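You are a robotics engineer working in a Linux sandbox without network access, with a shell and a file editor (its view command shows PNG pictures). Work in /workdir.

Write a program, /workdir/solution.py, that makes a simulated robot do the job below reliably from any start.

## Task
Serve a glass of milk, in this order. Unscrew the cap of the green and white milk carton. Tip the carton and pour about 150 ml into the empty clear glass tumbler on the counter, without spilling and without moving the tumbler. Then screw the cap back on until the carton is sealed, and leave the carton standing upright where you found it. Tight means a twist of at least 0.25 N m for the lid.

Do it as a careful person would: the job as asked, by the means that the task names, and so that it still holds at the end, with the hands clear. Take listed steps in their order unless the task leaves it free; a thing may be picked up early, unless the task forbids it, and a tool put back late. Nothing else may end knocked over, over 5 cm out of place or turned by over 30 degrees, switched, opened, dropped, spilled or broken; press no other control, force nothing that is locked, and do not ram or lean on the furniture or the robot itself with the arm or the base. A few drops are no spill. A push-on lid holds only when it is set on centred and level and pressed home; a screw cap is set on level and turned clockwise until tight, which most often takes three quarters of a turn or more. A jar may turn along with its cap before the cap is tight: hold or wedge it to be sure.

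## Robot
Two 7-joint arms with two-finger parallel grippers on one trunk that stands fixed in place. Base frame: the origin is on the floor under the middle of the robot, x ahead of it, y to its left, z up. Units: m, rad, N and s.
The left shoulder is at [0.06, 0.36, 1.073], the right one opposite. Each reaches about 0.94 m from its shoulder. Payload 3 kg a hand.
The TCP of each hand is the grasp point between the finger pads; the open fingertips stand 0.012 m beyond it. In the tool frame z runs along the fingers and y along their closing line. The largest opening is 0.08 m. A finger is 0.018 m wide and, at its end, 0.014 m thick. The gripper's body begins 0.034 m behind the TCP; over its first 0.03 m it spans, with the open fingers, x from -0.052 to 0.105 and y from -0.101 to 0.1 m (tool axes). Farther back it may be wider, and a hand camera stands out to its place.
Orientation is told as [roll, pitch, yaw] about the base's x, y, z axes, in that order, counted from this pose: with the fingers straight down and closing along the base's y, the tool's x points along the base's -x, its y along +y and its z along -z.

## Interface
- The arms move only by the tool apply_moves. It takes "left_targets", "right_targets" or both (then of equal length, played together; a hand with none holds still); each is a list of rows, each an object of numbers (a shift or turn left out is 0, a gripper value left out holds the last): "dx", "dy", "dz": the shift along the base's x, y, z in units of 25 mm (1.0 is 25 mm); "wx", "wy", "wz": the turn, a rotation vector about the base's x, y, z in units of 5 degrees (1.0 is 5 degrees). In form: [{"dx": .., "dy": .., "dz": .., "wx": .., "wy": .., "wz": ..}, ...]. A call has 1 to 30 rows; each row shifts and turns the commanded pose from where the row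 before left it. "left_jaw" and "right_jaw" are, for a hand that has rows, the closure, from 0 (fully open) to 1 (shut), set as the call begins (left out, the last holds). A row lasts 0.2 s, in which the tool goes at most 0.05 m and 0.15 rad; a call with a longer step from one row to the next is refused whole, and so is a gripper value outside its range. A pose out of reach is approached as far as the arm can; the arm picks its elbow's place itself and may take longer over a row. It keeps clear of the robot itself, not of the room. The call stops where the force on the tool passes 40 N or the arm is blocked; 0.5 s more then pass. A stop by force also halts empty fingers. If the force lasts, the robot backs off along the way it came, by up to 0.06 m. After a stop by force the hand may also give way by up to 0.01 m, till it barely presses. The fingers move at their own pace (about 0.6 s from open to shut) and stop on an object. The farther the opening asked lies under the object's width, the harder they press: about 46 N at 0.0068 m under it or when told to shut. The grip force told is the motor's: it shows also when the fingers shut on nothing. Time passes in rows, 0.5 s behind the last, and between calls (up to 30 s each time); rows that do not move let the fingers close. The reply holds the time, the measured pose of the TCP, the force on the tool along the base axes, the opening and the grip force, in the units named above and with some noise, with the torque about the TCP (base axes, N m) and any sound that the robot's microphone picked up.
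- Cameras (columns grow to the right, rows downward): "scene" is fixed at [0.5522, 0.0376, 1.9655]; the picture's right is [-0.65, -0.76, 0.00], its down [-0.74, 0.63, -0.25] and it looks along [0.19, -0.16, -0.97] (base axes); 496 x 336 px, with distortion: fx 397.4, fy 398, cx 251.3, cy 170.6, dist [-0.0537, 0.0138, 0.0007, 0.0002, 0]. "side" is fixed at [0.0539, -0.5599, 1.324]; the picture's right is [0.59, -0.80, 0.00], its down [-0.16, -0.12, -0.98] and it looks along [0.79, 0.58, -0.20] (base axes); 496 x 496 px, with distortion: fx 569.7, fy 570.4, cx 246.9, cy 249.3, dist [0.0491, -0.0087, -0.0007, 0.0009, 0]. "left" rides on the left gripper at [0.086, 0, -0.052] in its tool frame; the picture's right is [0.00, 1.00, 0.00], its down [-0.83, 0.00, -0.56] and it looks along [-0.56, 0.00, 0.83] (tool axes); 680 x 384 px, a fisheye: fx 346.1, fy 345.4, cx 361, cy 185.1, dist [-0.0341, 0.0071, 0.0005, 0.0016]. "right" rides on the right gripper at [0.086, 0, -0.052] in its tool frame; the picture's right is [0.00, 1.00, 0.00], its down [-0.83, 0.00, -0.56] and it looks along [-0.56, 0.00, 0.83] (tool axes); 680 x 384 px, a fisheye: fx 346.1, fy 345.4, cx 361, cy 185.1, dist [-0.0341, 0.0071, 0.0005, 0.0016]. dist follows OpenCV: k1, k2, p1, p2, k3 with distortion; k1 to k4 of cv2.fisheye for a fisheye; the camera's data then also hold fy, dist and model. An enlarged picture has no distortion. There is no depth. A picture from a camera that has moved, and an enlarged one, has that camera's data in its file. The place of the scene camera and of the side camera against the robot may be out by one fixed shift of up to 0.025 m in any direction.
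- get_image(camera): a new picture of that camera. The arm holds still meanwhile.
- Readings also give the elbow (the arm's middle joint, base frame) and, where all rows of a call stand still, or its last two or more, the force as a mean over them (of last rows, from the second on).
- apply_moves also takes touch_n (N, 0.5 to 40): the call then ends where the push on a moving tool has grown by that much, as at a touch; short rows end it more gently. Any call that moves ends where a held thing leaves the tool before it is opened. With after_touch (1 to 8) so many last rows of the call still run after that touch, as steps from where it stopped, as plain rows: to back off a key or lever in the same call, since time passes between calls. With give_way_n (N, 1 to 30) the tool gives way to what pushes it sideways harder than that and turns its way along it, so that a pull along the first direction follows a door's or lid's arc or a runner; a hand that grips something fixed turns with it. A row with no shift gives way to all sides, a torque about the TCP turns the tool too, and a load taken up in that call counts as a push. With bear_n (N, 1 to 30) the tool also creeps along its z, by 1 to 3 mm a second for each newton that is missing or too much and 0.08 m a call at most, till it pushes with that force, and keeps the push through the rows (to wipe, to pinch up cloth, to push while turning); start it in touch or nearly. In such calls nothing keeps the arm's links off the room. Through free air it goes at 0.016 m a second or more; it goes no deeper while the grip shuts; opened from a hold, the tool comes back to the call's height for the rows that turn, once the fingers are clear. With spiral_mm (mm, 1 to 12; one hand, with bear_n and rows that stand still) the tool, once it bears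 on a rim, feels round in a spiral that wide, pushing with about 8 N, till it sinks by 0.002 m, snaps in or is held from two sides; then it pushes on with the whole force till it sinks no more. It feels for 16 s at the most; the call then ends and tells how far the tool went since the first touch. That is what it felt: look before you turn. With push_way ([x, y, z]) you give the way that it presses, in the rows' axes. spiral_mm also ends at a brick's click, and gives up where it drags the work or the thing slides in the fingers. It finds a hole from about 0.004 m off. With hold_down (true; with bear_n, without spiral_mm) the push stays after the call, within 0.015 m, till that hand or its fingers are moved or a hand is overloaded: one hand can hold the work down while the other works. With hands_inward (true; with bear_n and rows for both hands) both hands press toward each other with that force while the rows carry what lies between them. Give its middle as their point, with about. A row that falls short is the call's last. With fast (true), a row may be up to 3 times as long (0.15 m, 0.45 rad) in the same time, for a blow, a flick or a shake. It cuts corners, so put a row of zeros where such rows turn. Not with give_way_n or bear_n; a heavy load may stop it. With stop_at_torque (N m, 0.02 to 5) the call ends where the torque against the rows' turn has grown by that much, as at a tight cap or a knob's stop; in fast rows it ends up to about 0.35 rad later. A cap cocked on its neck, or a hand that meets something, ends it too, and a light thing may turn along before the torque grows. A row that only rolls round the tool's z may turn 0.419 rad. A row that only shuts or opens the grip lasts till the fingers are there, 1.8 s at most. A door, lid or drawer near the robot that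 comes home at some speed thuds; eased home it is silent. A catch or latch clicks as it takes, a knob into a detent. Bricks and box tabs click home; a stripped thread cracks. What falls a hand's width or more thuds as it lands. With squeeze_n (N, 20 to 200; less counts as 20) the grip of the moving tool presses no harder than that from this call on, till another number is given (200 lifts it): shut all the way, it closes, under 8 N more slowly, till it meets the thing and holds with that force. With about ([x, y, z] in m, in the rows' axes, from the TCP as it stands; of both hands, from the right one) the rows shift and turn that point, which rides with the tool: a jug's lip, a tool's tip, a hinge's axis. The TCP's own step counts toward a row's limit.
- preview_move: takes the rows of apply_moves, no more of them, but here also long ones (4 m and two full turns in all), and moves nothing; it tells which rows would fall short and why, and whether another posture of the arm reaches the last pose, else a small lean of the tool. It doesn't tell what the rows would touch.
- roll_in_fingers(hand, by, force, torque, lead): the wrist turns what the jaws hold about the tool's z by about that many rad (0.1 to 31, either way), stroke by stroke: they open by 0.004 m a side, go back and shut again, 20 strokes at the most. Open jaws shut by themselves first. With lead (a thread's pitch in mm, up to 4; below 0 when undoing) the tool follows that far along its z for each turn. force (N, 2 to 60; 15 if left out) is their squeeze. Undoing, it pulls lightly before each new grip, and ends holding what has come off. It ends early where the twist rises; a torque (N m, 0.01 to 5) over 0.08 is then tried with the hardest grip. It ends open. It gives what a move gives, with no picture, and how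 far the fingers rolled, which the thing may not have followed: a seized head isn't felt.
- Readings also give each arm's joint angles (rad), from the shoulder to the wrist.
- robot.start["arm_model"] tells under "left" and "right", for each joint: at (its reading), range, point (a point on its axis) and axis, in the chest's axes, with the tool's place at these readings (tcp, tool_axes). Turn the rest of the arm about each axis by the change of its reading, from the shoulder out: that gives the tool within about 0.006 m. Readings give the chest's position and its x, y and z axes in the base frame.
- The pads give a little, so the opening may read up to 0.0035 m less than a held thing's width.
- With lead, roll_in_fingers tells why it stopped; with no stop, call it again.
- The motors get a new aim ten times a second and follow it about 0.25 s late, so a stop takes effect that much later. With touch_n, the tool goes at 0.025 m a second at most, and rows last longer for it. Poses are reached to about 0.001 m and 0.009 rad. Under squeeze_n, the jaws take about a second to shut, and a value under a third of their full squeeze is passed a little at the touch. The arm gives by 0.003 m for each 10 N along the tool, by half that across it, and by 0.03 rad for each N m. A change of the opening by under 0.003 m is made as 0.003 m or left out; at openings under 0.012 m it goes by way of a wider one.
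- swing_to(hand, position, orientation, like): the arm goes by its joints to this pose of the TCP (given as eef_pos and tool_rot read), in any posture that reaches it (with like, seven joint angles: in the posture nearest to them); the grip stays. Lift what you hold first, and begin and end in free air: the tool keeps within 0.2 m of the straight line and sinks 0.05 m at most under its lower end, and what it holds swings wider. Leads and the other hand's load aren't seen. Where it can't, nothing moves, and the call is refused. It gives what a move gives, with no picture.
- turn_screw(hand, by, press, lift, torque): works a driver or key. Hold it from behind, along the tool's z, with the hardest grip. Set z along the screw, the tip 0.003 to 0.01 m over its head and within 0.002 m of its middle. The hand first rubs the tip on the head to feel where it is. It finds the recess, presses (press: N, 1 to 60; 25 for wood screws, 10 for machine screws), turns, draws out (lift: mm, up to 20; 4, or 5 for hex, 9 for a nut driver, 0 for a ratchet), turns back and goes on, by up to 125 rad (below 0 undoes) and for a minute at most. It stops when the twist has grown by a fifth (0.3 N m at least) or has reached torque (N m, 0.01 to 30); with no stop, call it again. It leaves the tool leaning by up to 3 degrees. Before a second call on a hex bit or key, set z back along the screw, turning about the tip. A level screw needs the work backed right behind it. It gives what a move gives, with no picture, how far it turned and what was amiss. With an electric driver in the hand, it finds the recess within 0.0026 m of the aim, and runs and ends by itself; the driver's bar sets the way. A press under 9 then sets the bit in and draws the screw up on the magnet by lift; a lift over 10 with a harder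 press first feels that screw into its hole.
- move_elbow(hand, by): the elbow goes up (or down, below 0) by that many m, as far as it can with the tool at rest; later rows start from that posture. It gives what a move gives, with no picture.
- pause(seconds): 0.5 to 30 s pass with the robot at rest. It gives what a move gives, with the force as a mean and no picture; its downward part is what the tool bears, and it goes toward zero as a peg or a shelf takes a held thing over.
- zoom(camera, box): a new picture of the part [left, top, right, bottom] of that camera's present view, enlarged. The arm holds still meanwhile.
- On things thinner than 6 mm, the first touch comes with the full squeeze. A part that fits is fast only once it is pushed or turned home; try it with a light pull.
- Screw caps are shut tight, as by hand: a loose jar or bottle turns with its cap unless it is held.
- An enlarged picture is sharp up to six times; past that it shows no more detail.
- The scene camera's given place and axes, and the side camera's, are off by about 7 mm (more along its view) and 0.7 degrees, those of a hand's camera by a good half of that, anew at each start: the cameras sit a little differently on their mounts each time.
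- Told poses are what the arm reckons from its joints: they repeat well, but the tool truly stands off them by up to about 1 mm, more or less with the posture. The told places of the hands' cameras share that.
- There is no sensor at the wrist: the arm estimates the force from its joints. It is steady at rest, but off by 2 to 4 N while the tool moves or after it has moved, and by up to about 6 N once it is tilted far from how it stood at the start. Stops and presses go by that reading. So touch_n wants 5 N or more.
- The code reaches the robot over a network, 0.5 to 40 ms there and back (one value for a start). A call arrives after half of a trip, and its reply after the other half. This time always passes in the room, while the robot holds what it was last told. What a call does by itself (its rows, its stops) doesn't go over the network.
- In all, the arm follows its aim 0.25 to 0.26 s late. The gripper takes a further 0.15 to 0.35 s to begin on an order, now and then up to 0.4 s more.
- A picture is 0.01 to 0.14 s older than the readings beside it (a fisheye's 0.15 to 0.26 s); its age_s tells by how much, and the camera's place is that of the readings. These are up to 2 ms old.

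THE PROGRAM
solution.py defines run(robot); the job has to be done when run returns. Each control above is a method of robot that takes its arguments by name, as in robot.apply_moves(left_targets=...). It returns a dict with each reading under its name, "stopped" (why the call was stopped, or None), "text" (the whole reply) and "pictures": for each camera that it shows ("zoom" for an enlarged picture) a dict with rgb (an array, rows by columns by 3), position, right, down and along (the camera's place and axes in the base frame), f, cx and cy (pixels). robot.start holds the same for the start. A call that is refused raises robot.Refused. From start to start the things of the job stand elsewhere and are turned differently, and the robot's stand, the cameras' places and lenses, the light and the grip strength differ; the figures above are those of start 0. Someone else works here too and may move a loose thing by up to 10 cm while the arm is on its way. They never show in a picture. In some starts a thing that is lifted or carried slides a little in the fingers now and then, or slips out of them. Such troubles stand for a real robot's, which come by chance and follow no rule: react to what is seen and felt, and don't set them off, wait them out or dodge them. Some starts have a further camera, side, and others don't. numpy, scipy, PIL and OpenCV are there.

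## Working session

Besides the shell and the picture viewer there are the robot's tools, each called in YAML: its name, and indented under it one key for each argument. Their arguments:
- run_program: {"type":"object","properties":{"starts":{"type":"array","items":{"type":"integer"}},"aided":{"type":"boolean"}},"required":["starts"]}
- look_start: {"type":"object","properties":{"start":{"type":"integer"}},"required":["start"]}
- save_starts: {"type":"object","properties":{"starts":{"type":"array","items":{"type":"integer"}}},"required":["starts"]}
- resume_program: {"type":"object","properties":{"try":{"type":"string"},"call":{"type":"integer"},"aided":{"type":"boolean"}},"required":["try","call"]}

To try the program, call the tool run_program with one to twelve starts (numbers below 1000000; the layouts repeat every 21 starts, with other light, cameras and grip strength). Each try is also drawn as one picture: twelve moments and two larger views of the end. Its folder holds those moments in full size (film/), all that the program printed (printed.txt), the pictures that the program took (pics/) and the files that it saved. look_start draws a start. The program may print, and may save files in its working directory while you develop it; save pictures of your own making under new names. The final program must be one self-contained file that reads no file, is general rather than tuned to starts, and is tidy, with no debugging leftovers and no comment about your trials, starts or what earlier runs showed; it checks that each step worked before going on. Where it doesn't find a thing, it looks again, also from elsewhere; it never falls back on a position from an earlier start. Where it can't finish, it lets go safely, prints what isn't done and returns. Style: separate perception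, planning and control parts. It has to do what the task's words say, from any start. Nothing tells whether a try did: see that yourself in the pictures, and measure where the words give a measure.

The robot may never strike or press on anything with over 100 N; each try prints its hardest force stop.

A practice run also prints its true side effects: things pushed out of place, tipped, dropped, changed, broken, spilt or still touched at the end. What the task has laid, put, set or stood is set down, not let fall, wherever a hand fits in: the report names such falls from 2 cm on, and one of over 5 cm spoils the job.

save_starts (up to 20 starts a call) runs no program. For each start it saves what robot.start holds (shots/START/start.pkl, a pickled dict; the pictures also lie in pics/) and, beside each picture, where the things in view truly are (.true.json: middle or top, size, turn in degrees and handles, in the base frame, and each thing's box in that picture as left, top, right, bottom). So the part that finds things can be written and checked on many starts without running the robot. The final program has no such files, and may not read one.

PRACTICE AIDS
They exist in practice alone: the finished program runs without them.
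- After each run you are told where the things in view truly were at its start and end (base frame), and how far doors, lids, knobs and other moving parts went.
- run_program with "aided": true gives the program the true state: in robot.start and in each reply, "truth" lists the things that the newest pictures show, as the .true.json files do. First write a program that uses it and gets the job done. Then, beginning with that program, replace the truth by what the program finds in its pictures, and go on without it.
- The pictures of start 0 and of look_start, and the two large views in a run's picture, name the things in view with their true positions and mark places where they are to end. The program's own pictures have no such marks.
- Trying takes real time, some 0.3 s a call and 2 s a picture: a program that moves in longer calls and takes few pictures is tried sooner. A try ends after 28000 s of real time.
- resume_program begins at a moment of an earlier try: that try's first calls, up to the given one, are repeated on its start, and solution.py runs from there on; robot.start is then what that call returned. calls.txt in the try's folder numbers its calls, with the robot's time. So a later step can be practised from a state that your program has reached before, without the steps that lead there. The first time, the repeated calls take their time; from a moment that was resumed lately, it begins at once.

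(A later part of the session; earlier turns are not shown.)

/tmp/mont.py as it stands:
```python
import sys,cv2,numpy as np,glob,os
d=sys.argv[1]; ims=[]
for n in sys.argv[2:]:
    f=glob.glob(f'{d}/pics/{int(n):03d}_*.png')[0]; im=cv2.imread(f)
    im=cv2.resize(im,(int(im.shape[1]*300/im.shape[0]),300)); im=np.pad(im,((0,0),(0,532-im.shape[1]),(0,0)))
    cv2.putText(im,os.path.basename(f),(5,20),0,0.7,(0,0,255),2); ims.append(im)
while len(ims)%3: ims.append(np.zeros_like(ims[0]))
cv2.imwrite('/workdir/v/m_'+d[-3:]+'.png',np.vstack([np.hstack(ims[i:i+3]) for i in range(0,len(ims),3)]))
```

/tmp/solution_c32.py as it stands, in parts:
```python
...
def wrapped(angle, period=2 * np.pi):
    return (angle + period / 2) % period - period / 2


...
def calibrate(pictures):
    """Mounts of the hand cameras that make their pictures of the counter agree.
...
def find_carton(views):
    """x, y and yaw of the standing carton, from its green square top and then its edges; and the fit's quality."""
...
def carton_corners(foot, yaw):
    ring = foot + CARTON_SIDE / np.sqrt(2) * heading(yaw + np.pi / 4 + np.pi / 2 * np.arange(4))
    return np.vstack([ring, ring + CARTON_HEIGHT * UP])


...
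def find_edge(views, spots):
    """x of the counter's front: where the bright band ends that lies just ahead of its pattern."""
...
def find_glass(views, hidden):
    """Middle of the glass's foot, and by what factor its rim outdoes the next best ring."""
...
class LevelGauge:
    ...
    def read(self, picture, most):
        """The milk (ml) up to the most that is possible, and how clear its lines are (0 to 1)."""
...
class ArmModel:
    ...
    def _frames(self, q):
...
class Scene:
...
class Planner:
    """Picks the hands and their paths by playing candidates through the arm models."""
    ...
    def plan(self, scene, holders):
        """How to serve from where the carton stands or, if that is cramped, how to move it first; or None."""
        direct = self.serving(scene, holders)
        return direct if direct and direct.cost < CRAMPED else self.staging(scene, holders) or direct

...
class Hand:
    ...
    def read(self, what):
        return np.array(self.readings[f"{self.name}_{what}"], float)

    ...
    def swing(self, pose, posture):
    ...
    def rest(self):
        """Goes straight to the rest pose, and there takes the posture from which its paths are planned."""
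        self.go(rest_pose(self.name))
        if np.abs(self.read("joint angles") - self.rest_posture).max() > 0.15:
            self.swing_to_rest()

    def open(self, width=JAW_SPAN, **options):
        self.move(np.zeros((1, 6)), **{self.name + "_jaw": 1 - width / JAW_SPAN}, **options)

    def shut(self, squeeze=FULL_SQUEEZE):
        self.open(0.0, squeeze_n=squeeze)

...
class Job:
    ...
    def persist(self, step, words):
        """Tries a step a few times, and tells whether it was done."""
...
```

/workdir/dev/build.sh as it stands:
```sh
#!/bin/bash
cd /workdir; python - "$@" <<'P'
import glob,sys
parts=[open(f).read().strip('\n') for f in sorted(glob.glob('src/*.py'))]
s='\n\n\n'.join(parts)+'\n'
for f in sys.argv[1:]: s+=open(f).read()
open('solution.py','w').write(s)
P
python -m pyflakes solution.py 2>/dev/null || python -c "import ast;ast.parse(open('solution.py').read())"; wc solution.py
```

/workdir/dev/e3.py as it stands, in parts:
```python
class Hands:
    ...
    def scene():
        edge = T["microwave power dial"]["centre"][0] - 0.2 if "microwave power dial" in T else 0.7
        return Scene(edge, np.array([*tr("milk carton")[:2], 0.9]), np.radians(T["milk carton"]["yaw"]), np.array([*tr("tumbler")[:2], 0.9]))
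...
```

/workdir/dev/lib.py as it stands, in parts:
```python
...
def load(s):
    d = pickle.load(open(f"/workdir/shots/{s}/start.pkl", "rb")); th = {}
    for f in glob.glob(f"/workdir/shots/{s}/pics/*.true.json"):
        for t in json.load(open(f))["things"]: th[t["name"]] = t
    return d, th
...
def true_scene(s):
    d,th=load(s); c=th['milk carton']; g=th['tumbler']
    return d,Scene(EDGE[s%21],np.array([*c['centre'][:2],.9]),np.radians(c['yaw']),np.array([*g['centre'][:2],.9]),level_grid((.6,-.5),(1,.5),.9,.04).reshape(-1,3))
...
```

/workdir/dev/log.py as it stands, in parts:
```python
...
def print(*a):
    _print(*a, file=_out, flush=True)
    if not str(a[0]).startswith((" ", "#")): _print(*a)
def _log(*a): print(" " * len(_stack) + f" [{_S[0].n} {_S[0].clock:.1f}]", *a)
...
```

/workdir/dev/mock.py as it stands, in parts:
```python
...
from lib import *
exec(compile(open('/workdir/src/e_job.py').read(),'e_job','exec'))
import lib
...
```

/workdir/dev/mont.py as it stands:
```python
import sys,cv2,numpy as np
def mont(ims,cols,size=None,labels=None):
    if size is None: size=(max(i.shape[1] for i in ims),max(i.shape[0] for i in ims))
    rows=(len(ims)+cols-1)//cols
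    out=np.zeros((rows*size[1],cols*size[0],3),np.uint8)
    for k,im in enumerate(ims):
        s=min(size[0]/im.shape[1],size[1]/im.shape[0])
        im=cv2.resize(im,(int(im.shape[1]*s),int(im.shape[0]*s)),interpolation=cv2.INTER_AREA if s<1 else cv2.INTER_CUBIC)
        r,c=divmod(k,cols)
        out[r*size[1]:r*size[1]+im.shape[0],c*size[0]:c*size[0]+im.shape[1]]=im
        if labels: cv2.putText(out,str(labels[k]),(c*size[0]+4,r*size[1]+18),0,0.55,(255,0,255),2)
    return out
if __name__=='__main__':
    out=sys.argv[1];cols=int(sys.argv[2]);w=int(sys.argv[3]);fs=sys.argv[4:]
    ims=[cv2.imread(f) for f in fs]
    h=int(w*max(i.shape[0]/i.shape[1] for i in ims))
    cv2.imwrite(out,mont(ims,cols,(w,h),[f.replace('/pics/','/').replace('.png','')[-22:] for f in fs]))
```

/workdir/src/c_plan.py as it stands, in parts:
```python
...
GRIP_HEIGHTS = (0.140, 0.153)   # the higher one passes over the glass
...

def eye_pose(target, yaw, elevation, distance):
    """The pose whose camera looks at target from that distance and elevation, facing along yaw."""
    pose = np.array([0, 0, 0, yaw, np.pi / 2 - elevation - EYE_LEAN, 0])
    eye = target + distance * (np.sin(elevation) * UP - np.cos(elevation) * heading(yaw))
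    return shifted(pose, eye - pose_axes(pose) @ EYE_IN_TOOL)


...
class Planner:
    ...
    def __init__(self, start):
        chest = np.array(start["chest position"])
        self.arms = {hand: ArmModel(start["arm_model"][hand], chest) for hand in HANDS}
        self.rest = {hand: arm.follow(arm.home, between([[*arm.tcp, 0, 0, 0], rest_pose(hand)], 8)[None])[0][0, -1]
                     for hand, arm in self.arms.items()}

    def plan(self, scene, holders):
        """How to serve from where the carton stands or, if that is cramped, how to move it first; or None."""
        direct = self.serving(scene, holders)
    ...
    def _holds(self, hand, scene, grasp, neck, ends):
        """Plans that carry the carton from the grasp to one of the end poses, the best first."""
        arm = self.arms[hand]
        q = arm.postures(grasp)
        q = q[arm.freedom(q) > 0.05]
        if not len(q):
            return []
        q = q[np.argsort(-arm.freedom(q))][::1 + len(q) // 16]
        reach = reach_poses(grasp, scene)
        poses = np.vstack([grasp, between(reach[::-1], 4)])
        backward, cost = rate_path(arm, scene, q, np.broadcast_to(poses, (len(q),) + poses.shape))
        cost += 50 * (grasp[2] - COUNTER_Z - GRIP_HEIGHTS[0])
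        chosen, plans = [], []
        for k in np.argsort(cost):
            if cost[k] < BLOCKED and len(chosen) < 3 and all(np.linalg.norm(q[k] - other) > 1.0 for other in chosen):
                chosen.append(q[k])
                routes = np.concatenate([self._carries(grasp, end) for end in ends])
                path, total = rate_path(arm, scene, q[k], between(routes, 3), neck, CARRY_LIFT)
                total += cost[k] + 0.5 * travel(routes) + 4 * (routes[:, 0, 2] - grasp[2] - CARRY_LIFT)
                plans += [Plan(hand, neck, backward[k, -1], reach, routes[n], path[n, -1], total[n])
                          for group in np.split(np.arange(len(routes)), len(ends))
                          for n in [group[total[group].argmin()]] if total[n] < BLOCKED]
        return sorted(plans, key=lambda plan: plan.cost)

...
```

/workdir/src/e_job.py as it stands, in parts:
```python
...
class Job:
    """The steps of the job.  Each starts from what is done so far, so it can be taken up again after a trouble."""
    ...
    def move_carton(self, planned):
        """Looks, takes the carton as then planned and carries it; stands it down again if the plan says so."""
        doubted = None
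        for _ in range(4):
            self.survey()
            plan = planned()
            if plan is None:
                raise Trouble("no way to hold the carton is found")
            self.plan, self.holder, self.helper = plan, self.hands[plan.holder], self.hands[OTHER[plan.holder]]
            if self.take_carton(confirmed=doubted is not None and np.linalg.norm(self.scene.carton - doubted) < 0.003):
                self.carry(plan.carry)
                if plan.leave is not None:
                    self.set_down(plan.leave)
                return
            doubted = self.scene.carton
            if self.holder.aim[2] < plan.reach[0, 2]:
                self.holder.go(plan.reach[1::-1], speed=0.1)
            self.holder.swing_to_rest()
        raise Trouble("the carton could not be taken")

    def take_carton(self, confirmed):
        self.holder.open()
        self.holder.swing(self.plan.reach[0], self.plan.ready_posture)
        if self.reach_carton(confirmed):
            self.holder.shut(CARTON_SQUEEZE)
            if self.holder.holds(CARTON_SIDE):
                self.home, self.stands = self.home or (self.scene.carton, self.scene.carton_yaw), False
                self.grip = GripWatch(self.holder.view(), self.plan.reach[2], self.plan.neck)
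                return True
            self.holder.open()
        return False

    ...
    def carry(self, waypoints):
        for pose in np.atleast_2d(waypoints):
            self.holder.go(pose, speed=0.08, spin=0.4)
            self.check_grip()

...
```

```bash
cd /workdir/runs; tail -12 048_start250/calls.txt; for r in $(grep -l -E "Slipped" */log.txt | cut -d/ -f1); do echo "== $r"; grep -n -E " shut |update|STOP|! carry|! fetch_cap|! park_cap|text:" $r/log.txt | grep -B4 -E "! (carry|fetch_cap|park_cap)" | sed 's/^[0-9]*: *//' | cut -c1-130 | head -24; done
```

```text
41 76.7 s apply_moves
42 76.7 s get_image
43 81.0 s apply_moves
44 81.0 s get_image
45 83.2 s apply_moves
46 84.0 s apply_moves
47 84.7 s apply_moves
48 86.5 s apply_moves
49 86.5 s get_image
50 87.6 s pause
51 87.6 s get_image
52 88.6 s pause
== 012_start12
[172 291.2] update q=0.93 [-0.1  0.2] 0.3 milk carton [0.583, -0.017, 1.035] y-46.0 t0 
[177 300.1] update q=0.93 [-0.2  0.1] 0.2 milk carton [0.583, -0.017, 1.035] y-46.0 t0 
[183 310.4] apply_moves STOP: stopped in row 4 (right hand): the force on the tool passed its limit at 54 N (the readings are from
[183 310.4] apply_moves text: stops so far: 1, the hardest at 54 N
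[183 310.4] ! park_cap Trouble('the right hand was stopped in row 4 (right hand): the force on the tool passed its limit at 54 N (
[185 312.7] apply_moves STOP: stopped in row 3 (right hand): the force on the tool passed its limit at 43 N (the readings are from
[185 312.7] apply_moves text: stops so far: 2, the hardest at 54 N
[185 312.7] ! park_cap Trouble('the right hand was stopped in row 3 (right hand): the force on the tool passed its limit at 43 N (
[187 314.1] update q=0.26 [0.5 0.7] 4.8 milk carton [0.584, -0.019, 1.05] y-47.0 t6 (0.3s)
[187 314.1] ! carry Slipped('what the left hand held has slipped')
[188 315.6] apply_moves STOP: stopped in row 3 (right hand): the force on the tool passed its limit at 50 N (the readings are from
[188 315.6] apply_moves text: stops so far: 3, the hardest at 54 N
[188 315.6] ! park_cap Trouble('the right hand was stopped in row 3 (right hand): the force on the tool passed its limit at 50 N (
== 012_start2
[158 229.4] update q=0.73 [-0.9 -0. ] -3.1 milk carton [0.583, -0.019, 1.036] y16.0 t0 
[163 238.1] update q=0.73 [-0.8  0.2] -2.9 milk carton [0.583, -0.019, 1.036] y16.0 t0 
[169 248.3] apply_moves STOP: stopped in row 4 (right hand): the force on the tool passed its limit at 48 N (the readings are from
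[169 248.3] apply_moves text: stops so far: 1, the hardest at 48 N
[169 248.3] ! park_cap Trouble('the right hand was stopped in row 4 (right hand): the force on the tool passed its limit at 48 N (
[171 250.6] apply_moves STOP: stopped in row 4 (left hand): the force on the tool passed its limit at 40 N (the readings are from 
[171 250.6] apply_moves text: stops so far: 2, the hardest at 48 N
[171 250.6] ! park_cap Trouble('the right hand was stopped in row 4 (left hand): the force on the tool passed its limit at 40 N (t
[173 252.2] update q=0.25 [-13.7   1. ] -3.0 milk carton [0.583, -0.026, 1.056] y15.0 t7 (0.3s)
[173 252.2] ! carry Slipped('what the left hand held has slipped')
[174 253.4] apply_moves STOP: stopped in row 2 (right hand): the force on the tool passed its limit at 44 N (the readings are from
[174 253.4] apply_moves text: stops so far: 3, the hardest at 48 N
[174 253.4] ! park_cap Trouble('the right hand was stopped in row 2 (right hand): the force on the tool passed its limit at 44 N (
== 012_start5
[143 227.2] update q=0.91 [-3.3  0.6] -1.0 milk carton [0.584, -0.06, 1.036] y-108.0 t0 
[148 237.1] update q=0.91 [-3.3  0.6] -1.0 milk carton [0.584, -0.06, 1.036] y-108.0 t0 
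[154 247.8] apply_moves STOP: stopped in row 4 (left hand): the force on the tool passed its limit at 41 N (the readings are from 
[154 247.8] apply_moves text: stops so far: 1, the hardest at 41 N
[154 247.8] ! park_cap Trouble('the left hand was stopped in row 4 (left hand): the force on the tool passed its limit at 41 N (th
[156 250.2] apply_moves STOP: stopped in row 4 (left hand): the force on the tool passed its limit at 40 N (the readings are from 
[156 250.2] apply_moves text: stops so far: 2, the hardest at 41 N
[156 250.2] ! park_cap Trouble('the left hand was stopped in row 4 (left hand): the force on the tool passed its limit at 40 N (th
[158 251.5] update q=0.16 [-10.7   1.4] 3.9 milk carton [0.584, -0.056, 1.052] y-107.0 t8 (0.3s)
[158 251.5] ! carry Slipped('what the right hand held has slipped')
[159 253.0] apply_moves STOP: stopped in row 3 (left hand): the force on the tool passed its limit at 47 N (the readings are from 
[159 253.0] apply_moves text: stops so far: 3, the hardest at 47 N
[159 253.0] ! park_cap Trouble('the left hand was stopped in row 3 (left hand): the force on the tool passed its limit at 47 N (th
== 013_start25
[34 72.7] shut right 0.066 47.9 
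[37 74.2] update q=0.30 [-16.2   1.5] 4.2 milk carton [0.822, -0.093, 1.017] y80.0 t0 
[37 74.2] ! carry Slipped('what the right hand held has slipped')
[45 83.2] apply_moves STOP: stopped in row 11 (right hand): the force on the tool changed by as much as was asked; the commanded p
[84 159.2] shut right 0.0657 49.1 
[87 160.7] update q=1.00 [-0.  0.] -0.0 milk carton [0.821, -0.092, 1.036] y80.0 t0 
[89 163.1] update q=0.21 [-6.6 -3.2] -10.8 milk carton [0.803, -0.136, 1.018] y79.0 t4 (0.3s)
[89 163.1] ! carry Slipped('what the right hand held has slipped')
== 031_start51
[130 207.4] apply_moves STOP: stopped in row 18 (right hand): the force on the tool changed by as much as was asked; the commanded
[132 210.1] shut right 0.0665 46.7 
[174 291.8] shut right 0.0665 46.8 
[177 293.9] update q=0.37 [-19.8   0.2] 1.2  (0.3s)
[177 293.9] ! carry Slipped('what the right hand held has slipped')
== 031_start53
[167 236.4] update q=0.87 [0.  0.1] -0.0  (0.3s)
[172 245.4] update q=0.88 [-0.1 -0.1] -0.2  (0.3s)
[194 273.9] shut right 0.0261 43.1 
[215 292.5] update q=0.37 [-0.7 -0.6] -1.8  (0.3s)
[215 292.5] ! carry Slipped('what the left hand held has slipped')
== 031_start59
[37 76.1] shut left 0.0665 43.2 
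[40 77.5] update q=1.00 [ 0. -0.] 0.0  (0.3s)
[42 80.0] update q=0.12 [-4.7 -0.1] -7.7  (0.3s)
[42 80.0] ! carry Slipped('what the left hand held has slipped')
== 033_start53
[57 131.6] roll_in_fingers STOP: it has come off its thread and is still held
[57 131.6] roll_in_fingers text: fingers rolled: -6.475
[57 131.6] roll_in_fingers text: strokes: 4
[64 146.3] shut right 0.0 32.5 
[64 146.3] ! park_cap Slipped('what the right hand held has slipped')
== 033_start58
[134 203.6] update q=0.97 [-0.2  0.1] 0.3 milk carton [0.714, -0.077, 1.037] y-70.0 t0 
[136 206.5] update q=0.97 [-0.2  0.1] 0.3 milk carton [0.586, -0.078, 1.036] y-70.0 t0 
[138 209.4] update q=0.97 [-0.2  0.1] 0.3 milk carton [0.586, 0.063, 1.036] y-68.0 t0 
[153 235.7] shut right 0.0 39.6 
[153 235.7] ! fetch_cap Slipped('what the right hand held has slipped')
[166 254.9] ! fetch_cap Trouble('the place of the cap is out of reach')
--
[220 343.9] update q=0.99 [ 0. -0.] 0.0 milk carton [0.705, 0.04, 1.036] y-97.0 t0 
[222 346.5] update q=1.00 [0. 0.] 0.0 milk carton [0.684, -0.06, 1.037] y-96.0 t0 
[224 349.0] update q=0.99 [0. 0.] 0.0 milk carton [0.585, -0.058, 1.037] y-82.0 t0 
[226 351.7] update q=0.98 [0. 0.] 0.1 milk carton [0.585, 0.061, 1.037] y-68.0 t0 
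[226 351.7] ! fetch_cap Trouble('the place of the cap is out of reach')
--
[280 443.0] update q=0.99 [0. 0.] 0.0 milk carton [0.707, 0.04, 1.037] y-97.0 t0 
[282 445.5] update q=0.99 [0. 0.] 0.0 milk carton [0.686, -0.06, 1.036] y-97.0 t0 
[284 447.9] update q=0.98 [0. 0.] 0.0 milk carton [0.587, -0.06, 1.036] y-97.0 t0 
[286 449.6] update q=0.99 [0. 0.] 0.0 milk carton [0.586, -0.101, 1.036] y-97.0 t0 
[286 449.6] ! fetch_cap Trouble('the place of the cap is out of reach')
== 033_start61
[133 197.0] update q=0.99 [-0.1  0.1] 0.0 milk carton [0.69, -0.136, 1.036] y141.0 t0 
[135 199.5] update q=0.99 [-0.1  0.1] 0.0 milk carton [0.584, -0.136, 1.036] y140.0 t1 
[137 201.6] update q=0.99 [-0.1  0.1] 0.1 milk carton [0.585, -0.062, 1.036] y148.0 t0 
[152 228.3] shut left 0.0 36.0 
[152 228.3] ! fetch_cap Slipped('what the left hand held has slipped')
== 033_start62
[57 133.9] roll_in_fingers STOP: it has come off its thread and is still held
[57 133.9] roll_in_fingers text: fingers rolled: -4.904
[57 133.9] roll_in_fingers text: strokes: 4
[64 147.0] shut left 0.0 38.2 
[64 147.0] ! park_cap Slipped('what the left hand held has slipped')
== 035_start58
[134 196.9] update q=0.98 [0.  0.1] 0.2 milk carton [0.713, -0.078, 1.036] y-70.0 t0 
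[136 199.8] update q=0.97 [0.  0.1] 0.2 milk carton [0.586, -0.078, 1.035] y-70.0 t1 
[138 202.6] update q=0.98 [0.  0.1] 0.2 milk carton [0.584, 0.062, 1.036] y-68.0 t0 
[153 228.3] shut right 0.0 40.5 
[153 228.3] ! fetch_cap Slipped('what the right hand held has slipped')
== 035_start67
[57 130.1] roll_in_fingers STOP: it has come off its thread and is still held
[57 130.1] roll_in_fingers text: fingers rolled: -4.904
[57 130.1] roll_in_fingers text: strokes: 4
[64 143.0] shut left 0.0 32.8 
[64 143.0] ! park_cap Slipped('what the left hand held has slipped')
== 035_start69
[57 133.9] roll_in_fingers STOP: it has come off its thread and is still held
[57 133.9] roll_in_fingers text: fingers rolled: -6.475
[57 133.9] roll_in_fingers text: strokes: 4
[64 148.7] shut right 0.0 46.5 
[64 148.7] ! park_cap Slipped('what the right hand held has slipped')
== 037_start203
[37 81.5] shut left 0.0663 60.3 
[40 83.7] update q=0.24 [-0.  -5.8] -6.4  (1.5s)
[40 83.7] ! carry Slipped('what the left hand held has slipped')
[48 93.9] apply_moves STOP: stopped in row 11 (left hand): the force on the tool changed by as much as was asked; the commanded po
[50 96.7] shut left 0.066 60.2 
[92 180.3] shut left 0.0663 59.8 
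[95 182.6] update q=0.66 [-19.6  -1.4] -0.6  (1.0s)
[95 182.6] ! carry Slipped('what the left hand held has slipped')
== 037_start204
[37 83.4] shut left 0.0664 58.3 
[40 85.4] update q=0.31 [ 4.4 -1.5] 0.9  (1.3s)
[40 85.4] ! carry Slipped('what the left hand held has slipped')
== 037_start207
[37 80.9] shut left 0.0667 51.0 
[40 82.3] update q=0.99 [0. 0.] 0.0  
[42 85.0] update q=0.18 [-5.5  2. ] 0.7  (1.0s)
[42 85.0] ! carry Slipped('what the left hand held has slipped')
== 040_start207
[37 76.1] shut left 0.0663 50.7 
[40 78.7] update q=0.62 [-20.6  -0.4] 0.9 milk carton [0.784, 0.005, 1.017] y30.0 t0 (0.9s)
[40 78.7] ! carry Slipped('what the left hand held has slipped')
== 040_start221
[37 76.9] shut left 0.0666 45.0 
[40 78.5] update q=0.99 [0. 0.] 0.0 milk carton [0.779, 0.068, 1.037] y-57.0 t0 
[42 81.4] update q=0.32 [-3.5 -2.4] -7.5 milk carton [0.761, 0.022, 1.017] y-56.0 t1 (0.6s)
[42 81.4] ! carry Slipped('what the left hand held has slipped')
[50 91.9] apply_moves STOP: stopped in row 10 (left hand): the force on the tool changed by as much as was asked; the commanded po
[52 94.4] shut left 0.0664 45.1 
[94 175.4] shut left 0.0666 45.2 
[97 178.1] update q=0.28 [ 1.7 -0.2] 1.3 milk carton [0.779, 0.071, 1.017] y-57.0 t0 (1.0s)
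[97 178.1] ! carry Slipped('what the left hand held has slipped')
== 041_start214
[155 224.2] update q=0.99 [-4.4  3. ] -7.3 milk carton [0.581, -0.021, 1.035] y81.0 t2 
[172 252.4] update q=0.99 [-4.3  2.9] -7.2 milk carton [0.581, -0.021, 1.035] y81.0 t2 
[177 261.2] update q=0.99 [-4.3  2.9] -7.2 milk carton [0.581, -0.021, 1.035] y81.0 t2 
[199 289.2] shut right 0.0258 45.5 
[218 309.0] ! carry Slipped('what the left hand held has slipped')
== 041_start216
[153 228.5] update q=1.00 [-2.2  3.6] -9.3 milk carton [0.583, -0.019, 1.035] y-172.0 t0 
[170 258.2] update q=1.00 [-2.4  3.8] -9.3 milk carton [0.583, -0.02, 1.035] y-172.0 t0 
[175 267.0] update q=1.00 [-2.4  3.7] -9.4 milk carton [0.583, -0.02, 1.035] y-172.0 t0 
[197 295.2] shut right 0.0262 53.7 
[218 314.2] ! carry Slipped('what the left hand held has slipped')
== 041_start219
[44 93.5] update q=1.00 [-2.4  4.2] -8.5 milk carton [0.743, -0.11, 1.036] y-36.0 t1 
[47 96.2] update q=0.99 [-2.4  4.2] -8.5 milk carton [0.721, -0.058, 1.035] y-36.0 t0 
[49 99.2] update q=0.97 [-4.9  4. ] -9.7 milk carton [0.583, -0.057, 1.033] y-36.0 t4 (0.3s)
[52 101.1] update q=0.98 [-5.4  4. ] -11.8 milk carton [0.582, -0.061, 1.035] y-36.0 t2 (0.6s)
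[52 101.1] ! carry Slipped('what the right hand held has slipped')
[60 114.0] apply_moves STOP: stopped in row 17 (right hand): the force on the tool changed by as much as was asked; the commanded 
[62 117.2] shut right 0.0665 44.4 
[104 203.6] shut right 0.0666 44.4 
[107 205.8] update q=0.54 [-16.7   0.1] 1.1 milk carton [0.732, -0.1, 1.017] y-36.0 t0 (0.8s)
[107 205.8] ! carry Slipped('what the right hand held has slipped')
--
[257 430.5] update q=0.95 [-0.2  0.1] 0.1 milk carton [0.584, -0.064, 1.036] y-37.0 t0 
[274 460.0] update q=0.95 [-0.2  0.1] 0.1 milk carton [0.584, -0.064, 1.036] y-37.0 t0 
[279 469.7] update q=0.94 [-0.3  0.2] 0.1 milk carton [0.584, -0.064, 1.036] y-37.0 t0 
[301 498.9] shut left 0.0261 44.7 
[322 518.6] ! carry Slipped('what the right hand held has slipped')
== 041_start224
[150 226.8] update q=0.98 [-0.6  1.7] -7.4 milk carton [0.583, 0.063, 1.032] y-59.0 t1 
[167 256.3] update q=0.98 [-0.7  1.8] -7.4 milk carton [0.584, 0.063, 1.033] y-59.0 t1 
[172 265.5] update q=0.98 [-0.7  1.8] -7.4 milk carton [0.584, 0.063, 1.033] y-59.0 t1 
[195 294.5] shut right 0.0262 60.1 
[214 312.4] ! carry Slipped('what the left hand held has slipped')
== 045_start238
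[155 217.0] update q=0.98 [-1.7  0.8] -5.5  
[157 220.9] update q=0.98 [-1.6  0.8] -5.5  
[169 242.0] shut left 0.0262 58.0 
[171 246.1] apply_moves STOP: stopped in row 10 (left hand): the held thing left the tool; the commanded pose is now the measured 
[171 246.1] ! fetch_cap Slipped('what the left hand held has slipped')
```

```bash
cd /workdir/dev; cat lib.py | head -60; ls ../runs/046_start248/pics | head -40 | tr '\n' ' '; cat ../runs/046_start248/pics/005_left.json; grep -h "REFUSED" ../runs/*/log.txt | cut -c1-150 | sort | uniq -c | head; grep -l "no way there" ../runs/*/printed.txt
```

```text
import glob,pickle,json,time,sys,os
for f in sorted(glob.glob('/workdir/src/[a-d]_*.py')): exec(compile(open(f).read(),f,'exec'))
from mont import mont
np.set_printoptions(precision=3,suppress=True,linewidth=200)
def load(s):
    d = pickle.load(open(f"/workdir/shots/{s}/start.pkl", "rb")); th = {}
    for f in glob.glob(f"/workdir/shots/{s}/pics/*.true.json"):
        for t in json.load(open(f))["things"]: th[t["name"]] = t
    return d, th
EDGE={0:.75,1:.70,2:.70,3:.75,4:.65,5:.70,6:.75,7:.70,8:.65,9:.70,10:.70,11:.70,12:.70,13:.65,14:.75,15:.65,16:.65,17:.65,18:.70,19:.70,20:.70}
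def true_scene(s):
    d,th=load(s); c=th['milk carton']; g=th['tumbler']
    return d,Scene(EDGE[s%21],np.array([*c['centre'][:2],.9]),np.radians(c['yaw']),np.array([*g['centre'][:2],.9]),level_grid((.6,-.5),(1,.5),.9,.04).reshape(-1,3))
def rec(name):
    R=pickle.load(open(f'/workdir/runs/{name}/rec.pkl','rb'))
    for r in R:
        for p in r['pics'].values(): p['rgb']=cv2.imdecode(p['rgb'],1)
    return R
def pics(R,tag): return [(r,next(iter(r['pics'].values()))) for r in R if r['name'] in('get_image','zoom') and r['tag'].startswith(tag)]
def bgr(p): return np.ascontiguousarray(np.clip(p['rgb'] if isinstance(p,dict) else p,0,255).astype(np.uint8)[...,::-1])
def save(ims,cols,size=None,labels=None,f='a'): cv2.imwrite(f'/workdir/v/{f}.png',mont(ims,cols,size,labels))

RUNS=['006_start1','006_start2']+[f'007_start{s}' for s in (0,3,4,5,6,7,9,12,14,17,19,21)]
def survey(R): return [(r['kw']['camera'],p) for r,p in pics(R,'survey')]
def truth(R,upto=None):
    T={}
    for r in R[:upto]:
        for t in r['rep'].get('truth') or []: T[t['name']]=t
    return T
def first_truth(R): return truth(R[:22][::-1])
def cal(n,R):
    m,own,spots=pickle.load(open('/workdir/dev/cal.pkl','rb'))[n]
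    return m,[View(p,o) for (h,p),o in zip(survey(R),own)],spots
def mviews(R,m,tag): return [(r,View(p,m[r['kw']['camera']])) for r,p in pics(R,tag)]
def draw(view,pts,col=(255,0,255),im=None,k=1):
    if im is None: im=cv2.resize(bgr(view.rgb),None,fx=k,fy=k,interpolation=cv2.INTER_CUBIC)
    for u,v in (view.project(np.reshape(pts,(-1,3)))+.5)*k-.5:
        if 0<=u<im.shape[1]-1 and 0<=v<im.shape[0]-1: im[int(round(v)),int(round(u))]=col
    return im
def crop(im,view,p,half,k=1):
    u,v=((view.project(np.array(p))+.5)*k).astype(int); h=half*k
    return cv2.copyMakeBorder(im,2000,2000,2000,2000,0)[v+2000-h:v+2000+h,u+2000-h:u+2000+h]
000_left.json 000_left.png 000_right.json 000_right.png 000_scene.json 000_scene.png 000_side.json 000_side.png 003_scene.json 003_scene.png 005_left.json 005_left.png 007_left.json 007_left.png 010_left.json 010_left.png 013_left.json 013_left.png 015_left.json 015_left.png 020_right.json 020_right.png 023_right.json 023_right.png 025_right.json 025_right.png 028_right.json 028_right.png 030_right.json 030_right.png 046_scene.json 046_scene.png 048_left.json 048_left.png 050_left.json 050_left.png 053_left.json 053_left.png 056_left.json 056_left.png {"position": [0.4707, 0.2489, 1.3307], "right": [0.4235, 0.9059, 0.0013], "down": [0.5312, -0.2494, 0.8097], "along": [0.7339, -0.3422, -0.5869], "f": 346.1, "cx": 361.0, "cy": 185.1, "fy": 345.4, "dist": [-0.0341, 0.0071, 0.0005, 0.0016], "model": "fisheye", "age_s": 0.212}      1     [10 10.9] REFUSED apply_moves row 3 steps farther than a row can; nothing moved
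      1     [10 11.6] REFUSED apply_moves row 3 steps farther than a row can; nothing moved
      1     [10 11.7] REFUSED apply_moves row 3 steps farther than a row can; nothing moved
      1     [10 11.9] REFUSED apply_moves row 3 steps farther than a row can; nothing moved
      1     [20 21.9] REFUSED apply_moves row 3 steps farther than a row can; nothing moved
      1     [20 22.7] REFUSED apply_moves row 3 steps farther than a row can; nothing moved
      1     [20 22.8] REFUSED apply_moves row 3 steps farther than a row can; nothing moved
      1     [20 23.1] REFUSED apply_moves row 3 steps farther than a row can; nothing moved
      1     [30 32.6] REFUSED apply_moves row 3 steps farther than a row can; nothing moved
      2     [30 33.5] REFUSED apply_moves row 3 steps farther than a row can; nothing moved
../runs/046_start248/printed.txt
```

```bash
cd /workdir/dev; cat > t70.py <<'P'
from lib import *
def pic(f):
    p=json.load(open(f[:-4]+'.json')); p['rgb']=cv2.imread(f)[...,::-1]; return p
d,_=load(17); P=Planner(d)
F=sorted(f for f in glob.glob('/workdir/runs/046_start248/pics/*.png') if 'left' in f[-9:] or 'right' in f[-10:])[2:]
def fk(arm,q):
    t,m=arm._frames(q); return t[:,6]@arm.tcp+m[:,6]
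for part in (F[:10],F[10:20]):
    pictures=[(f.split('_')[-1][:-4],pic(f)) for f in part]
    mounts,views,spots=calibrate(pictures)
    (x,y,yaw),q=find_carton(views); carton=np.array([x,y,.9]); yaw=wrapped(yaw,np.pi/2)
    glass,m=find_glass(views,carton_corners(carton,yaw))
    sc=Scene(find_edge(views,spots),carton,yaw,glass,spots); plan=P.plan(sc,HANDS)
    print(sc.edge,carton,yaw,glass,plan.holder,plan.cost,'\n',plan.reach[0],plan.ready_posture,P.rest[plan.holder])
    arm=P.arms[plan.holder]; s=np.linspace(0,1,21)[:,None]; path=fk(arm,P.rest[plan.holder]*(1-s)+s*plan.ready_posture)
    a,b=path[0],path[-1]; t=np.clip((path-a)@(b-a)/((b-a)@(b-a)),0,1); print('dev',np.linalg.norm(path-a-t[:,None]*(b-a),axis=1).max(),'sink',min(a[2],b[2])-path[:,2].min())
P
OMP_NUM_THREADS=1 python t70.py; grep -h " swing " ../runs/045_*/log.txt | wc -l
```

```text
0.651999999999996 [ 0.78  -0.016  0.9  ] -0.1323751084114988 [ 0.807 -0.286  0.9  ] left 2.6874222213498173 
 [ 0.592  0.006  1.2   -0.132  1.571  3.142] [ 2.183  0.724 -1.76   2.055 -2.335  0.241 -0.07 ] [ 0.054 -0.543 -0.144  1.951 -0.075  1.728 -0.381]
dev 0.2567484766996698 sink 0.04748687291842124
0.651999999999996 [ 0.781 -0.016  0.9  ] -0.13678520791456594 [ 0.807 -0.286  0.9  ] left 2.7119035581563766 
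 [ 0.592  0.006  1.2   -0.137  1.571  3.142] [ 2.189  0.707 -1.76   2.059 -2.341  0.252 -0.079] [ 0.054 -0.543 -0.144  1.951 -0.075  1.728 -0.381]
dev 0.255043204001135 sink 0.045896878245822004
69
```

```bash
cd /workdir; python - <<'P'
def sub(f,a,b,n=1):
    s=open(f).read(); assert s.count(a)==n,(f,a,s.count(a)); open(f,'w').write(s.replace(a,b))
sub('src/c_plan.py','''def eye_pose(target,''','''def split_at_edge(route, scene):
    """The route with one more waypoint, at the last place where the counter would still bear the carton."""
    brink = scene.edge + CARTON_SIDE / 3
    for k, (start, end) in enumerate(zip(route, route[1:])):
        if start[0] > brink > end[0]:
            return np.insert(route, k + 1, start + (end - start) * (brink - start[0]) / (end[0] - start[0]), axis=0)
    return route


def eye_pose(target,''')
sub('src/c_plan.py','''                     for hand, arm in self.arms.items()}

''','''                     for hand, arm in self.arms.items()}
        self.refused = []       # ready postures to which the robot has found no way

''')
sub('src/c_plan.py','''        cost += 50 * (grasp[2] - COUNTER_Z - GRIP_HEIGHTS[0])
''','''        cost += 50 * (grasp[2] - COUNTER_Z - GRIP_HEIGHTS[0])
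        cost += sum(np.linalg.norm(backward[:, -1] - posture, axis=1) < 0.5 for posture in self.refused)
''')
sub('src/e_job.py','''                self.carry(plan.carry)
''','''                self.carry(split_at_edge(plan.carry, self.scene))
''')
sub('src/e_job.py','''        self.holder.swing(self.plan.reach[0], self.plan.ready_posture)
''','''        try:
            self.holder.swing(self.plan.reach[0], self.plan.ready_posture)
        except self.robot.Refused:
            self.planner.refused.append(self.plan.ready_posture)
            raise
''')
P
cd dev; cat > t71.py <<'P'
from lib import *
def fk(arm,q):
    t,m=arm._frames(q); return t[:,6]@arm.tcp+m[:,6]
for s in map(int,sys.argv[1:]):
    d,sc=true_scene(s); P=Planner(d)
    for k in range(3):
        plan=P.plan(sc,HANDS); arm=P.arms[plan.holder]; u=np.linspace(0,1,21)[:,None]; path=fk(arm,P.rest[plan.holder]*(1-u)+u*plan.ready_posture)
        a,b=path[0],path[-1]; t=np.clip((path-a)@(b-a)/((b-a)@(b-a)),0,1); dev=np.linalg.norm(path-a-t[:,None]*(b-a),axis=1).max(); sink=min(a[2],b[2])-path[:,2].min()
        print(s,k,plan.holder,f'{plan.cost:.2f} dev {dev:.3f} sink {sink:.3f}',plan.ready_posture,plan.leave is not None,'edge',sc.edge,split_at_edge(plan.carry,sc)[:,0],flush=True)
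        if dev<.2 and sink<.05: break
        P.refused.append(plan.ready_posture)
P
nproc; for g in "0 1 2 3 4" "5 6 7 8 9" "10 11 12 13 14" "15 16 17 18 19 20"; do OMP_NUM_THREADS=1 python t71.py $g > /tmp/t71_${g%% *}.txt 2>&1 & done; wait; cat /tmp/t71_{0,5,10,15}.txt
```

```text
2
0 0 right 1.37 dev 0.153 sink 0.000 [ 1.267  0.362 -0.458  1.706 -1.712  1.006 -1.022] False edge 0.75 [0.79  0.773 0.77  0.58  0.58 ]
1 0 right 1.18 dev 0.194 sink 0.003 [ 1.776  0.729 -1.045  1.515 -1.147  0.944 -1.202] False edge 0.7 [0.734 0.723 0.714 0.58  0.58 ]
2 0 left 0.68 dev 0.122 sink 0.000 [ 1.079  0.167 -0.166  1.938 -1.756  1.22  -1.001] False edge 0.7 [0.738 0.723 0.718 0.58  0.58 ]
3 0 left 0.89 dev 0.165 sink 0.006 [ 1.382  0.894 -0.943  1.202 -0.907  1.396 -1.366] False edge 0.75 [0.84  0.82  0.773 0.58  0.58 ]
4 0 left 4.53 dev 0.169 sink 0.000 [ 1.614  0.059 -0.853  2.028 -2.148  0.744 -0.792] False edge 0.65 [0.818 0.798 0.673 0.58  0.58 ]
5 0 right 1.15 dev 0.218 sink 0.043 [ 1.784  0.799 -1.257  1.62  -1.086  0.735 -1.179] False edge 0.7 [0.804 0.784 0.723 0.58  0.58 ]
5 1 right 1.04 dev 0.124 sink 0.000 [ 0.501  0.458  0.517  1.608 -1.897  1.39  -1.133] False edge 0.7 [0.804 0.784 0.723 0.58  0.58 ]
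6 0 left 5.24 dev 0.144 sink 0.000 [ 0.751  0.092 -0.221  2.005 -2.104  0.83  -0.826] False edge 0.75 [0.923 0.903 0.773 0.58  0.58 ]
7 0 right 1.49 dev 0.118 sink 0.000 [ 0.344  0.739  0.923  1.421 -2.135  1.675 -1.272] False edge 0.7 [0.814 0.794 0.723 0.58  0.58 ]
8 0 left 0.89 dev 0.129 sink 0.000 [ 1.317  0.653 -0.402  1.298 -1.305  1.604 -1.24 ] False edge 0.65 [0.744 0.724 0.673 0.58  0.58 ]
9 0 right 2.26 dev 0.086 sink 0.000 [ 0.428  0.266  0.508  1.851 -1.693  1.616 -1.061] False edge 0.7 [0.739 0.723 0.719 0.58  0.58 ]
10 0 right 2.28 dev 0.197 sink 0.007 [ 1.752  0.575 -1.148  1.734 -1.468  0.714 -0.994] False edge 0.7 [0.841 0.821 0.723 0.58  0.58 ]
11 0 left 0.75 dev 0.093 sink 0.000 [ 0.35   0.421  0.638  1.692 -1.805  1.652 -1.118] False edge 0.7 [0.774 0.754 0.723 0.58  0.58 ]
12 0 left 2.15 dev 0.096 sink 0.000 [-0.453 -0.182  0.68   2.271  2.306  0.831  0.777] True edge 0.7 [0.852 0.832 0.768 0.768]
13 0 left 0.88 dev 0.135 sink 0.000 [-1.26  -0.735  1.904  1.694 -0.963  1.213 -1.235] False edge 0.65 [0.756 0.736 0.673 0.58  0.58 ]
14 0 left 3.77 dev 0.190 sink 0.038 [ 1.624  0.732 -1.167  1.616 -1.115  0.909 -1.186] False edge 0.75 [0.906 0.886 0.773 0.58  0.58 ]
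15 0 left 2.76 dev 0.078 sink 0.000 [ 0.548  0.283  0.436  1.818 -1.637  1.696 -1.065] False edge 0.65 [0.796 0.776 0.673 0.58  0.58 ]
16 0 left 0.77 dev 0.176 sink 0.000 [-0.564 -0.632  1.065  2.318 -2.372  0.351 -0.177] False edge 0.65 [0.7   0.68  0.673 0.58  0.58 ]
17 0 left 2.75 dev 0.254 sink 0.046 [ 2.202  0.698 -1.766  2.067 -2.341  0.259 -0.087] False edge 0.65 [0.774 0.754 0.673 0.58  0.58 ]
17 1 left 2.96 dev 0.153 sink 0.000 [ 1.276 -0.1   -0.579  2.202 -2.293  0.783 -0.742] False edge 0.65 [0.774 0.754 0.673 0.58  0.58 ]
18 0 left 0.93 dev 0.116 sink 0.000 [ 0.917  0.446  0.002  1.556 -1.626  1.454 -1.136] False edge 0.7 [0.78  0.76  0.723 0.58  0.58 ]
19 0 right 0.92 dev 0.225 sink 0.015 [ 1.555  1.074 -1.155  1.08  -0.666  1.188 -1.475] False edge 0.7 [0.792 0.772 0.723 0.58  0.58 ]
19 1 right 1.18 dev 0.183 sink 0.000 [ 1.366  0.88  -0.682  1.048 -1.097  1.354 -1.364] False edge 0.7 [0.792 0.772 0.723 0.58  0.58 ]
20 0 right 1.68 dev 0.144 sink 0.000 [ 0.947  0.292 -0.06   1.763 -1.85   1.059 -1.009] False edge 0.7 [0.776 0.756 0.723 0.58  0.58 ]
```

```bash
cd /workdir; python - <<'P'
def sub(f,a,b,n=1):
    s=open(f).read(); assert s.count(a)==n,(f,a,s.count(a)); open(f,'w').write(s.replace(a,b))
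sub('src/c_plan.py','if start[0] > brink > end[0]:','if start[0] - 0.01 > brink > end[0] + 0.01:')
P
cat > dev/drag.py <<'P'


# ---- development only: lets the carton sink onto the counter after the second check, and ends at the work pose
_check = Job.check_grip; _count = [0]
def _checked(j):
    r = _check(j); _count[0] += 1
    if _count[0] == 2:
        j.holder.open(0.072); j.holder.shut(CARTON_SQUEEZE); _log("INJECTED")
    return r
Job.check_grip = _checked
def _serve(j):
    j.persist(j.hold_carton, "hold"); j.persist(j.put_back, "put back")
Job.serve = _serve
P
dev/build.sh dev/log.py dev/drag.py; cd dev; OMP_NUM_THREADS=1 timeout 550 python mock.py 3 19 2>&1 | cut -c1-260
```

```text
 1786 10676 89775 solution.py
The glass holds about 143 ml.
3 () t=290 calls 142 milk 143 thread 288 held None off [-0. -0.] -0.00 left []
      {'free': (0.411, 'right', 'open_carton'), 'gap': (0.008, 'left', 'pour/visit_glass/fill_glass/tip'), 'apart': (0.028, 'right', 'open_carton')}
The glass holds about 143 ml.
19 () t=285 calls 142 milk 143 thread 288 held None off [-0.  0.] -0.00 left []
      {'free': (0.343, 'right', 'open_carton/hold_carton/move_carton/carry'), 'gap': (0.008, 'right', 'pour/visit_glass/fill_glass/tip'), 'apart': (0.028, 'left', 'open_carton')}
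```

run_program:
  starts: [250,256,245,246,241]
  aided: true

```text
start 250: the program ran to its end; ended at 208 s after 122 calls; force stops 0; side effects: none; picture: runs/050_start250/film.png
truly, at the start (base frame, m): milk carton middle [0.796, 0.08, 1.016], turned 147.0 degrees; tumbler middle [0.754, -0.062, 0.946], turned 174.0 degrees; lid middle [0.796, 0.08, 1.131], turned 147.0 degrees
truly, at the end (base frame, m): milk carton middle [0.797, 0.081, 1.016], turned 147.0 degrees; tumbler middle [0.754, -0.062, 0.946], turned 174.0 degrees
truly, parts that move: microwave door turns from 0 (shut) to 100 (open) degrees: 0 at the start, 0 to 0 on the way, 0 at the end; microwave power dial turns from 0 (shut) to 180 (open) degrees: 180 at the start, 180 to 180 on the way, 180 at the end; microwave timer dial turns from 0 (shut) to 300 (open) degrees: 0 at the start, 0 to 0 on the way, 0 at the end; microwave turntable turns from 0 (shut) to 90 (open) degrees: 0 at the start, 0 to 0 on the way, 0 at the end
An attempt to hold was broken off: what the right hand held has slipped.

start 256: the program ran to its end; ended at 216 s after 121 calls; force stops 0; side effects: none; picture: runs/050_start256/film.png
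truly, at the start (base frame, m): milk carton middle [0.823, -0.092, 1.016], turned 81.0 degrees; tumbler middle [0.691, -0.015, 0.946], turned 76.0 degrees; lid middle [0.823, -0.092, 1.131], turned 81.0 degrees
truly, at the end (base frame, m): milk carton middle [0.826, -0.092, 1.016], turned 80.0 degrees; tumbler middle [0.691, -0.015, 0.946], turned 76.0 degrees
truly, parts that move: microwave door turns from 0 (shut) to 100 (open) degrees: 0 at the start, 0 to 0 on the way, -0 at the end; microwave power dial turns from 0 (shut) to 180 (open) degrees: 180 at the start, 180 to 180 on the way, 180 at the end; microwave timer dial turns from 0 (shut) to 300 (open) degrees: 0 at the start, 0 to 0 on the way, 0 at the end; microwave turntable turns from 0 (shut) to 90 (open) degrees: 0 at the start, 0 to 0 on the way, 0 at the end
An attempt to hold was broken off: what the right hand held has slipped.

start 245: the program ran to its end; ended at 209 s after 121 calls; force stops 0; side effects: none; picture: runs/050_start245/film.png
truly, at the start (base frame, m): milk carton middle [0.91, 0.067, 1.016], turned -59.0 degrees; tumbler middle [0.873, -0.103, 0.946], turned 155.0 degrees; microwave power dial middle [0.95, -0.404, 1.094], turned to 180.0 degrees (shut 0.0, open 180.0)
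truly, at the end (base frame, m): milk carton middle [0.91, 0.066, 1.016], turned -59.0 degrees; tumbler middle [0.873, -0.103, 0.946], turned 155.0 degrees
truly, parts that move: microwave power dial turns from 0 (shut) to 180 (open) degrees: 180 at the start, 180 to 180 on the way, 180 at the end; microwave door turns from 0 (shut) to 100 (open) degrees: 0 at the start, 0 to 0 on the way, 0 at the end; microwave timer dial turns from 0 (shut) to 300 (open) degrees: 0 at the start, 0 to 0 on the way, 0 at the end; microwave turntable turns from 0 (shut) to 90 (open) degrees: 0 at the start, 0 to 0 on the way, 0 at the end
An attempt to hold was broken off: what the left hand held has slipped.

start 246: the program ran to its end; ended at 570 s after 319 calls; force stops 0; side effects: none; picture: runs/050_start246/film.png
truly, at the start (base frame, m): milk carton middle [0.8, 0.104, 1.016], turned 129.0 degrees; tumbler middle [0.733, -0.114, 0.946], turned 118.0 degrees; microwave power dial middle [0.85, -0.404, 1.094], turned to 180.0 degrees (shut 0.0, open 180.0); microwave door middle [0.878, -0.174, 1.041], turned to 0.0 degrees (shut 0.0, open 100.0); lid middle [0.8, 0.104, 1.131], turned 129.0 degrees; microwave timer dial middle [0.85, -0.404, 0.997], turned to 0.0 degrees (shut 0.0, open 300.0)
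truly, at the end (base frame, m): milk carton middle [0.825, 0.116, 1.016], turned 134.0 degrees; tumbler middle [0.733, -0.114, 0.946], turned 118.0 degrees
truly, parts that move: microwave power dial turns from 0 (shut) to 180 (open) degrees: 180 at the start, 180 to 180 on the way, 180 at the end; microwave door turns from 0 (shut) to 100 (open) degrees: 0 at the start, 0 to 0 on the way, 0 at the end; microwave timer dial turns from 0 (shut) to 300 (open) degrees: 0 at the start, 0 to 0 on the way, 0 at the end; microwave turntable turns from 0 (shut) to 90 (open) degrees: 0 at the start, 0 to 0 on the way, 0 at the end
An attempt to hold was broken off: what the left hand held has slipped.
An attempt to put back was broken off: no way to hold the carton is found.
An attempt to put back was broken off: no way to hold the carton is found.
An attempt to put back was broken off: no way to hold the carton is found.
An attempt to put back was broken off: no way to hold the carton is found.
An attempt to put back was broken off: no way to hold the carton is found.
An attempt to put back was broken off: no way to hold the carton is found.
Not done: put back.

start 241: the program ran to its end; ended at 219 s after 121 calls; force stops 0; side effects: none; picture: runs/050_start241/film.png
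truly, at the start (base frame, m): milk carton middle [0.846, 0.066, 1.016], turned -100.0 degrees; tumbler middle [0.788, -0.258, 0.946], turned -96.0 degrees; lid middle [0.846, 0.066, 1.131], turned -100.0 degrees; microwave power dial middle [0.9, -0.354, 1.094], turned to 180.0 degrees (shut 0.0, open 180.0); microwave timer dial middle [0.9, -0.354, 0.997], turned to 0.0 degrees (shut 0.0, open 300.0); microwave door middle [0.928, -0.124, 1.041], turned to 0.0 degrees (shut 0.0, open 100.0)
truly, at the end (base frame, m): milk carton middle [0.847, 0.064, 1.016], turned -101.0 degrees; tumbler middle [0.788, -0.258, 0.946], turned -96.0 degrees
truly, parts that move: microwave power dial turns from 0 (shut) to 180 (open) degrees: 180 at the start, 180 to 180 on the way, 180 at the end; microwave timer dial turns from 0 (shut) to 300 (open) degrees: 0 at the start, 0 to 0 on the way, 0 at the end; microwave door turns from 0 (shut) to 100 (open) degrees: 0 at the start, 0 to 0 on the way, 0 at the end; microwave turntable turns from 0 (shut) to 90 (open) degrees: 0 at the start, 0 to 0 on the way, 0 at the end
An attempt to hold was broken off: what the right hand held has slipped.
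```

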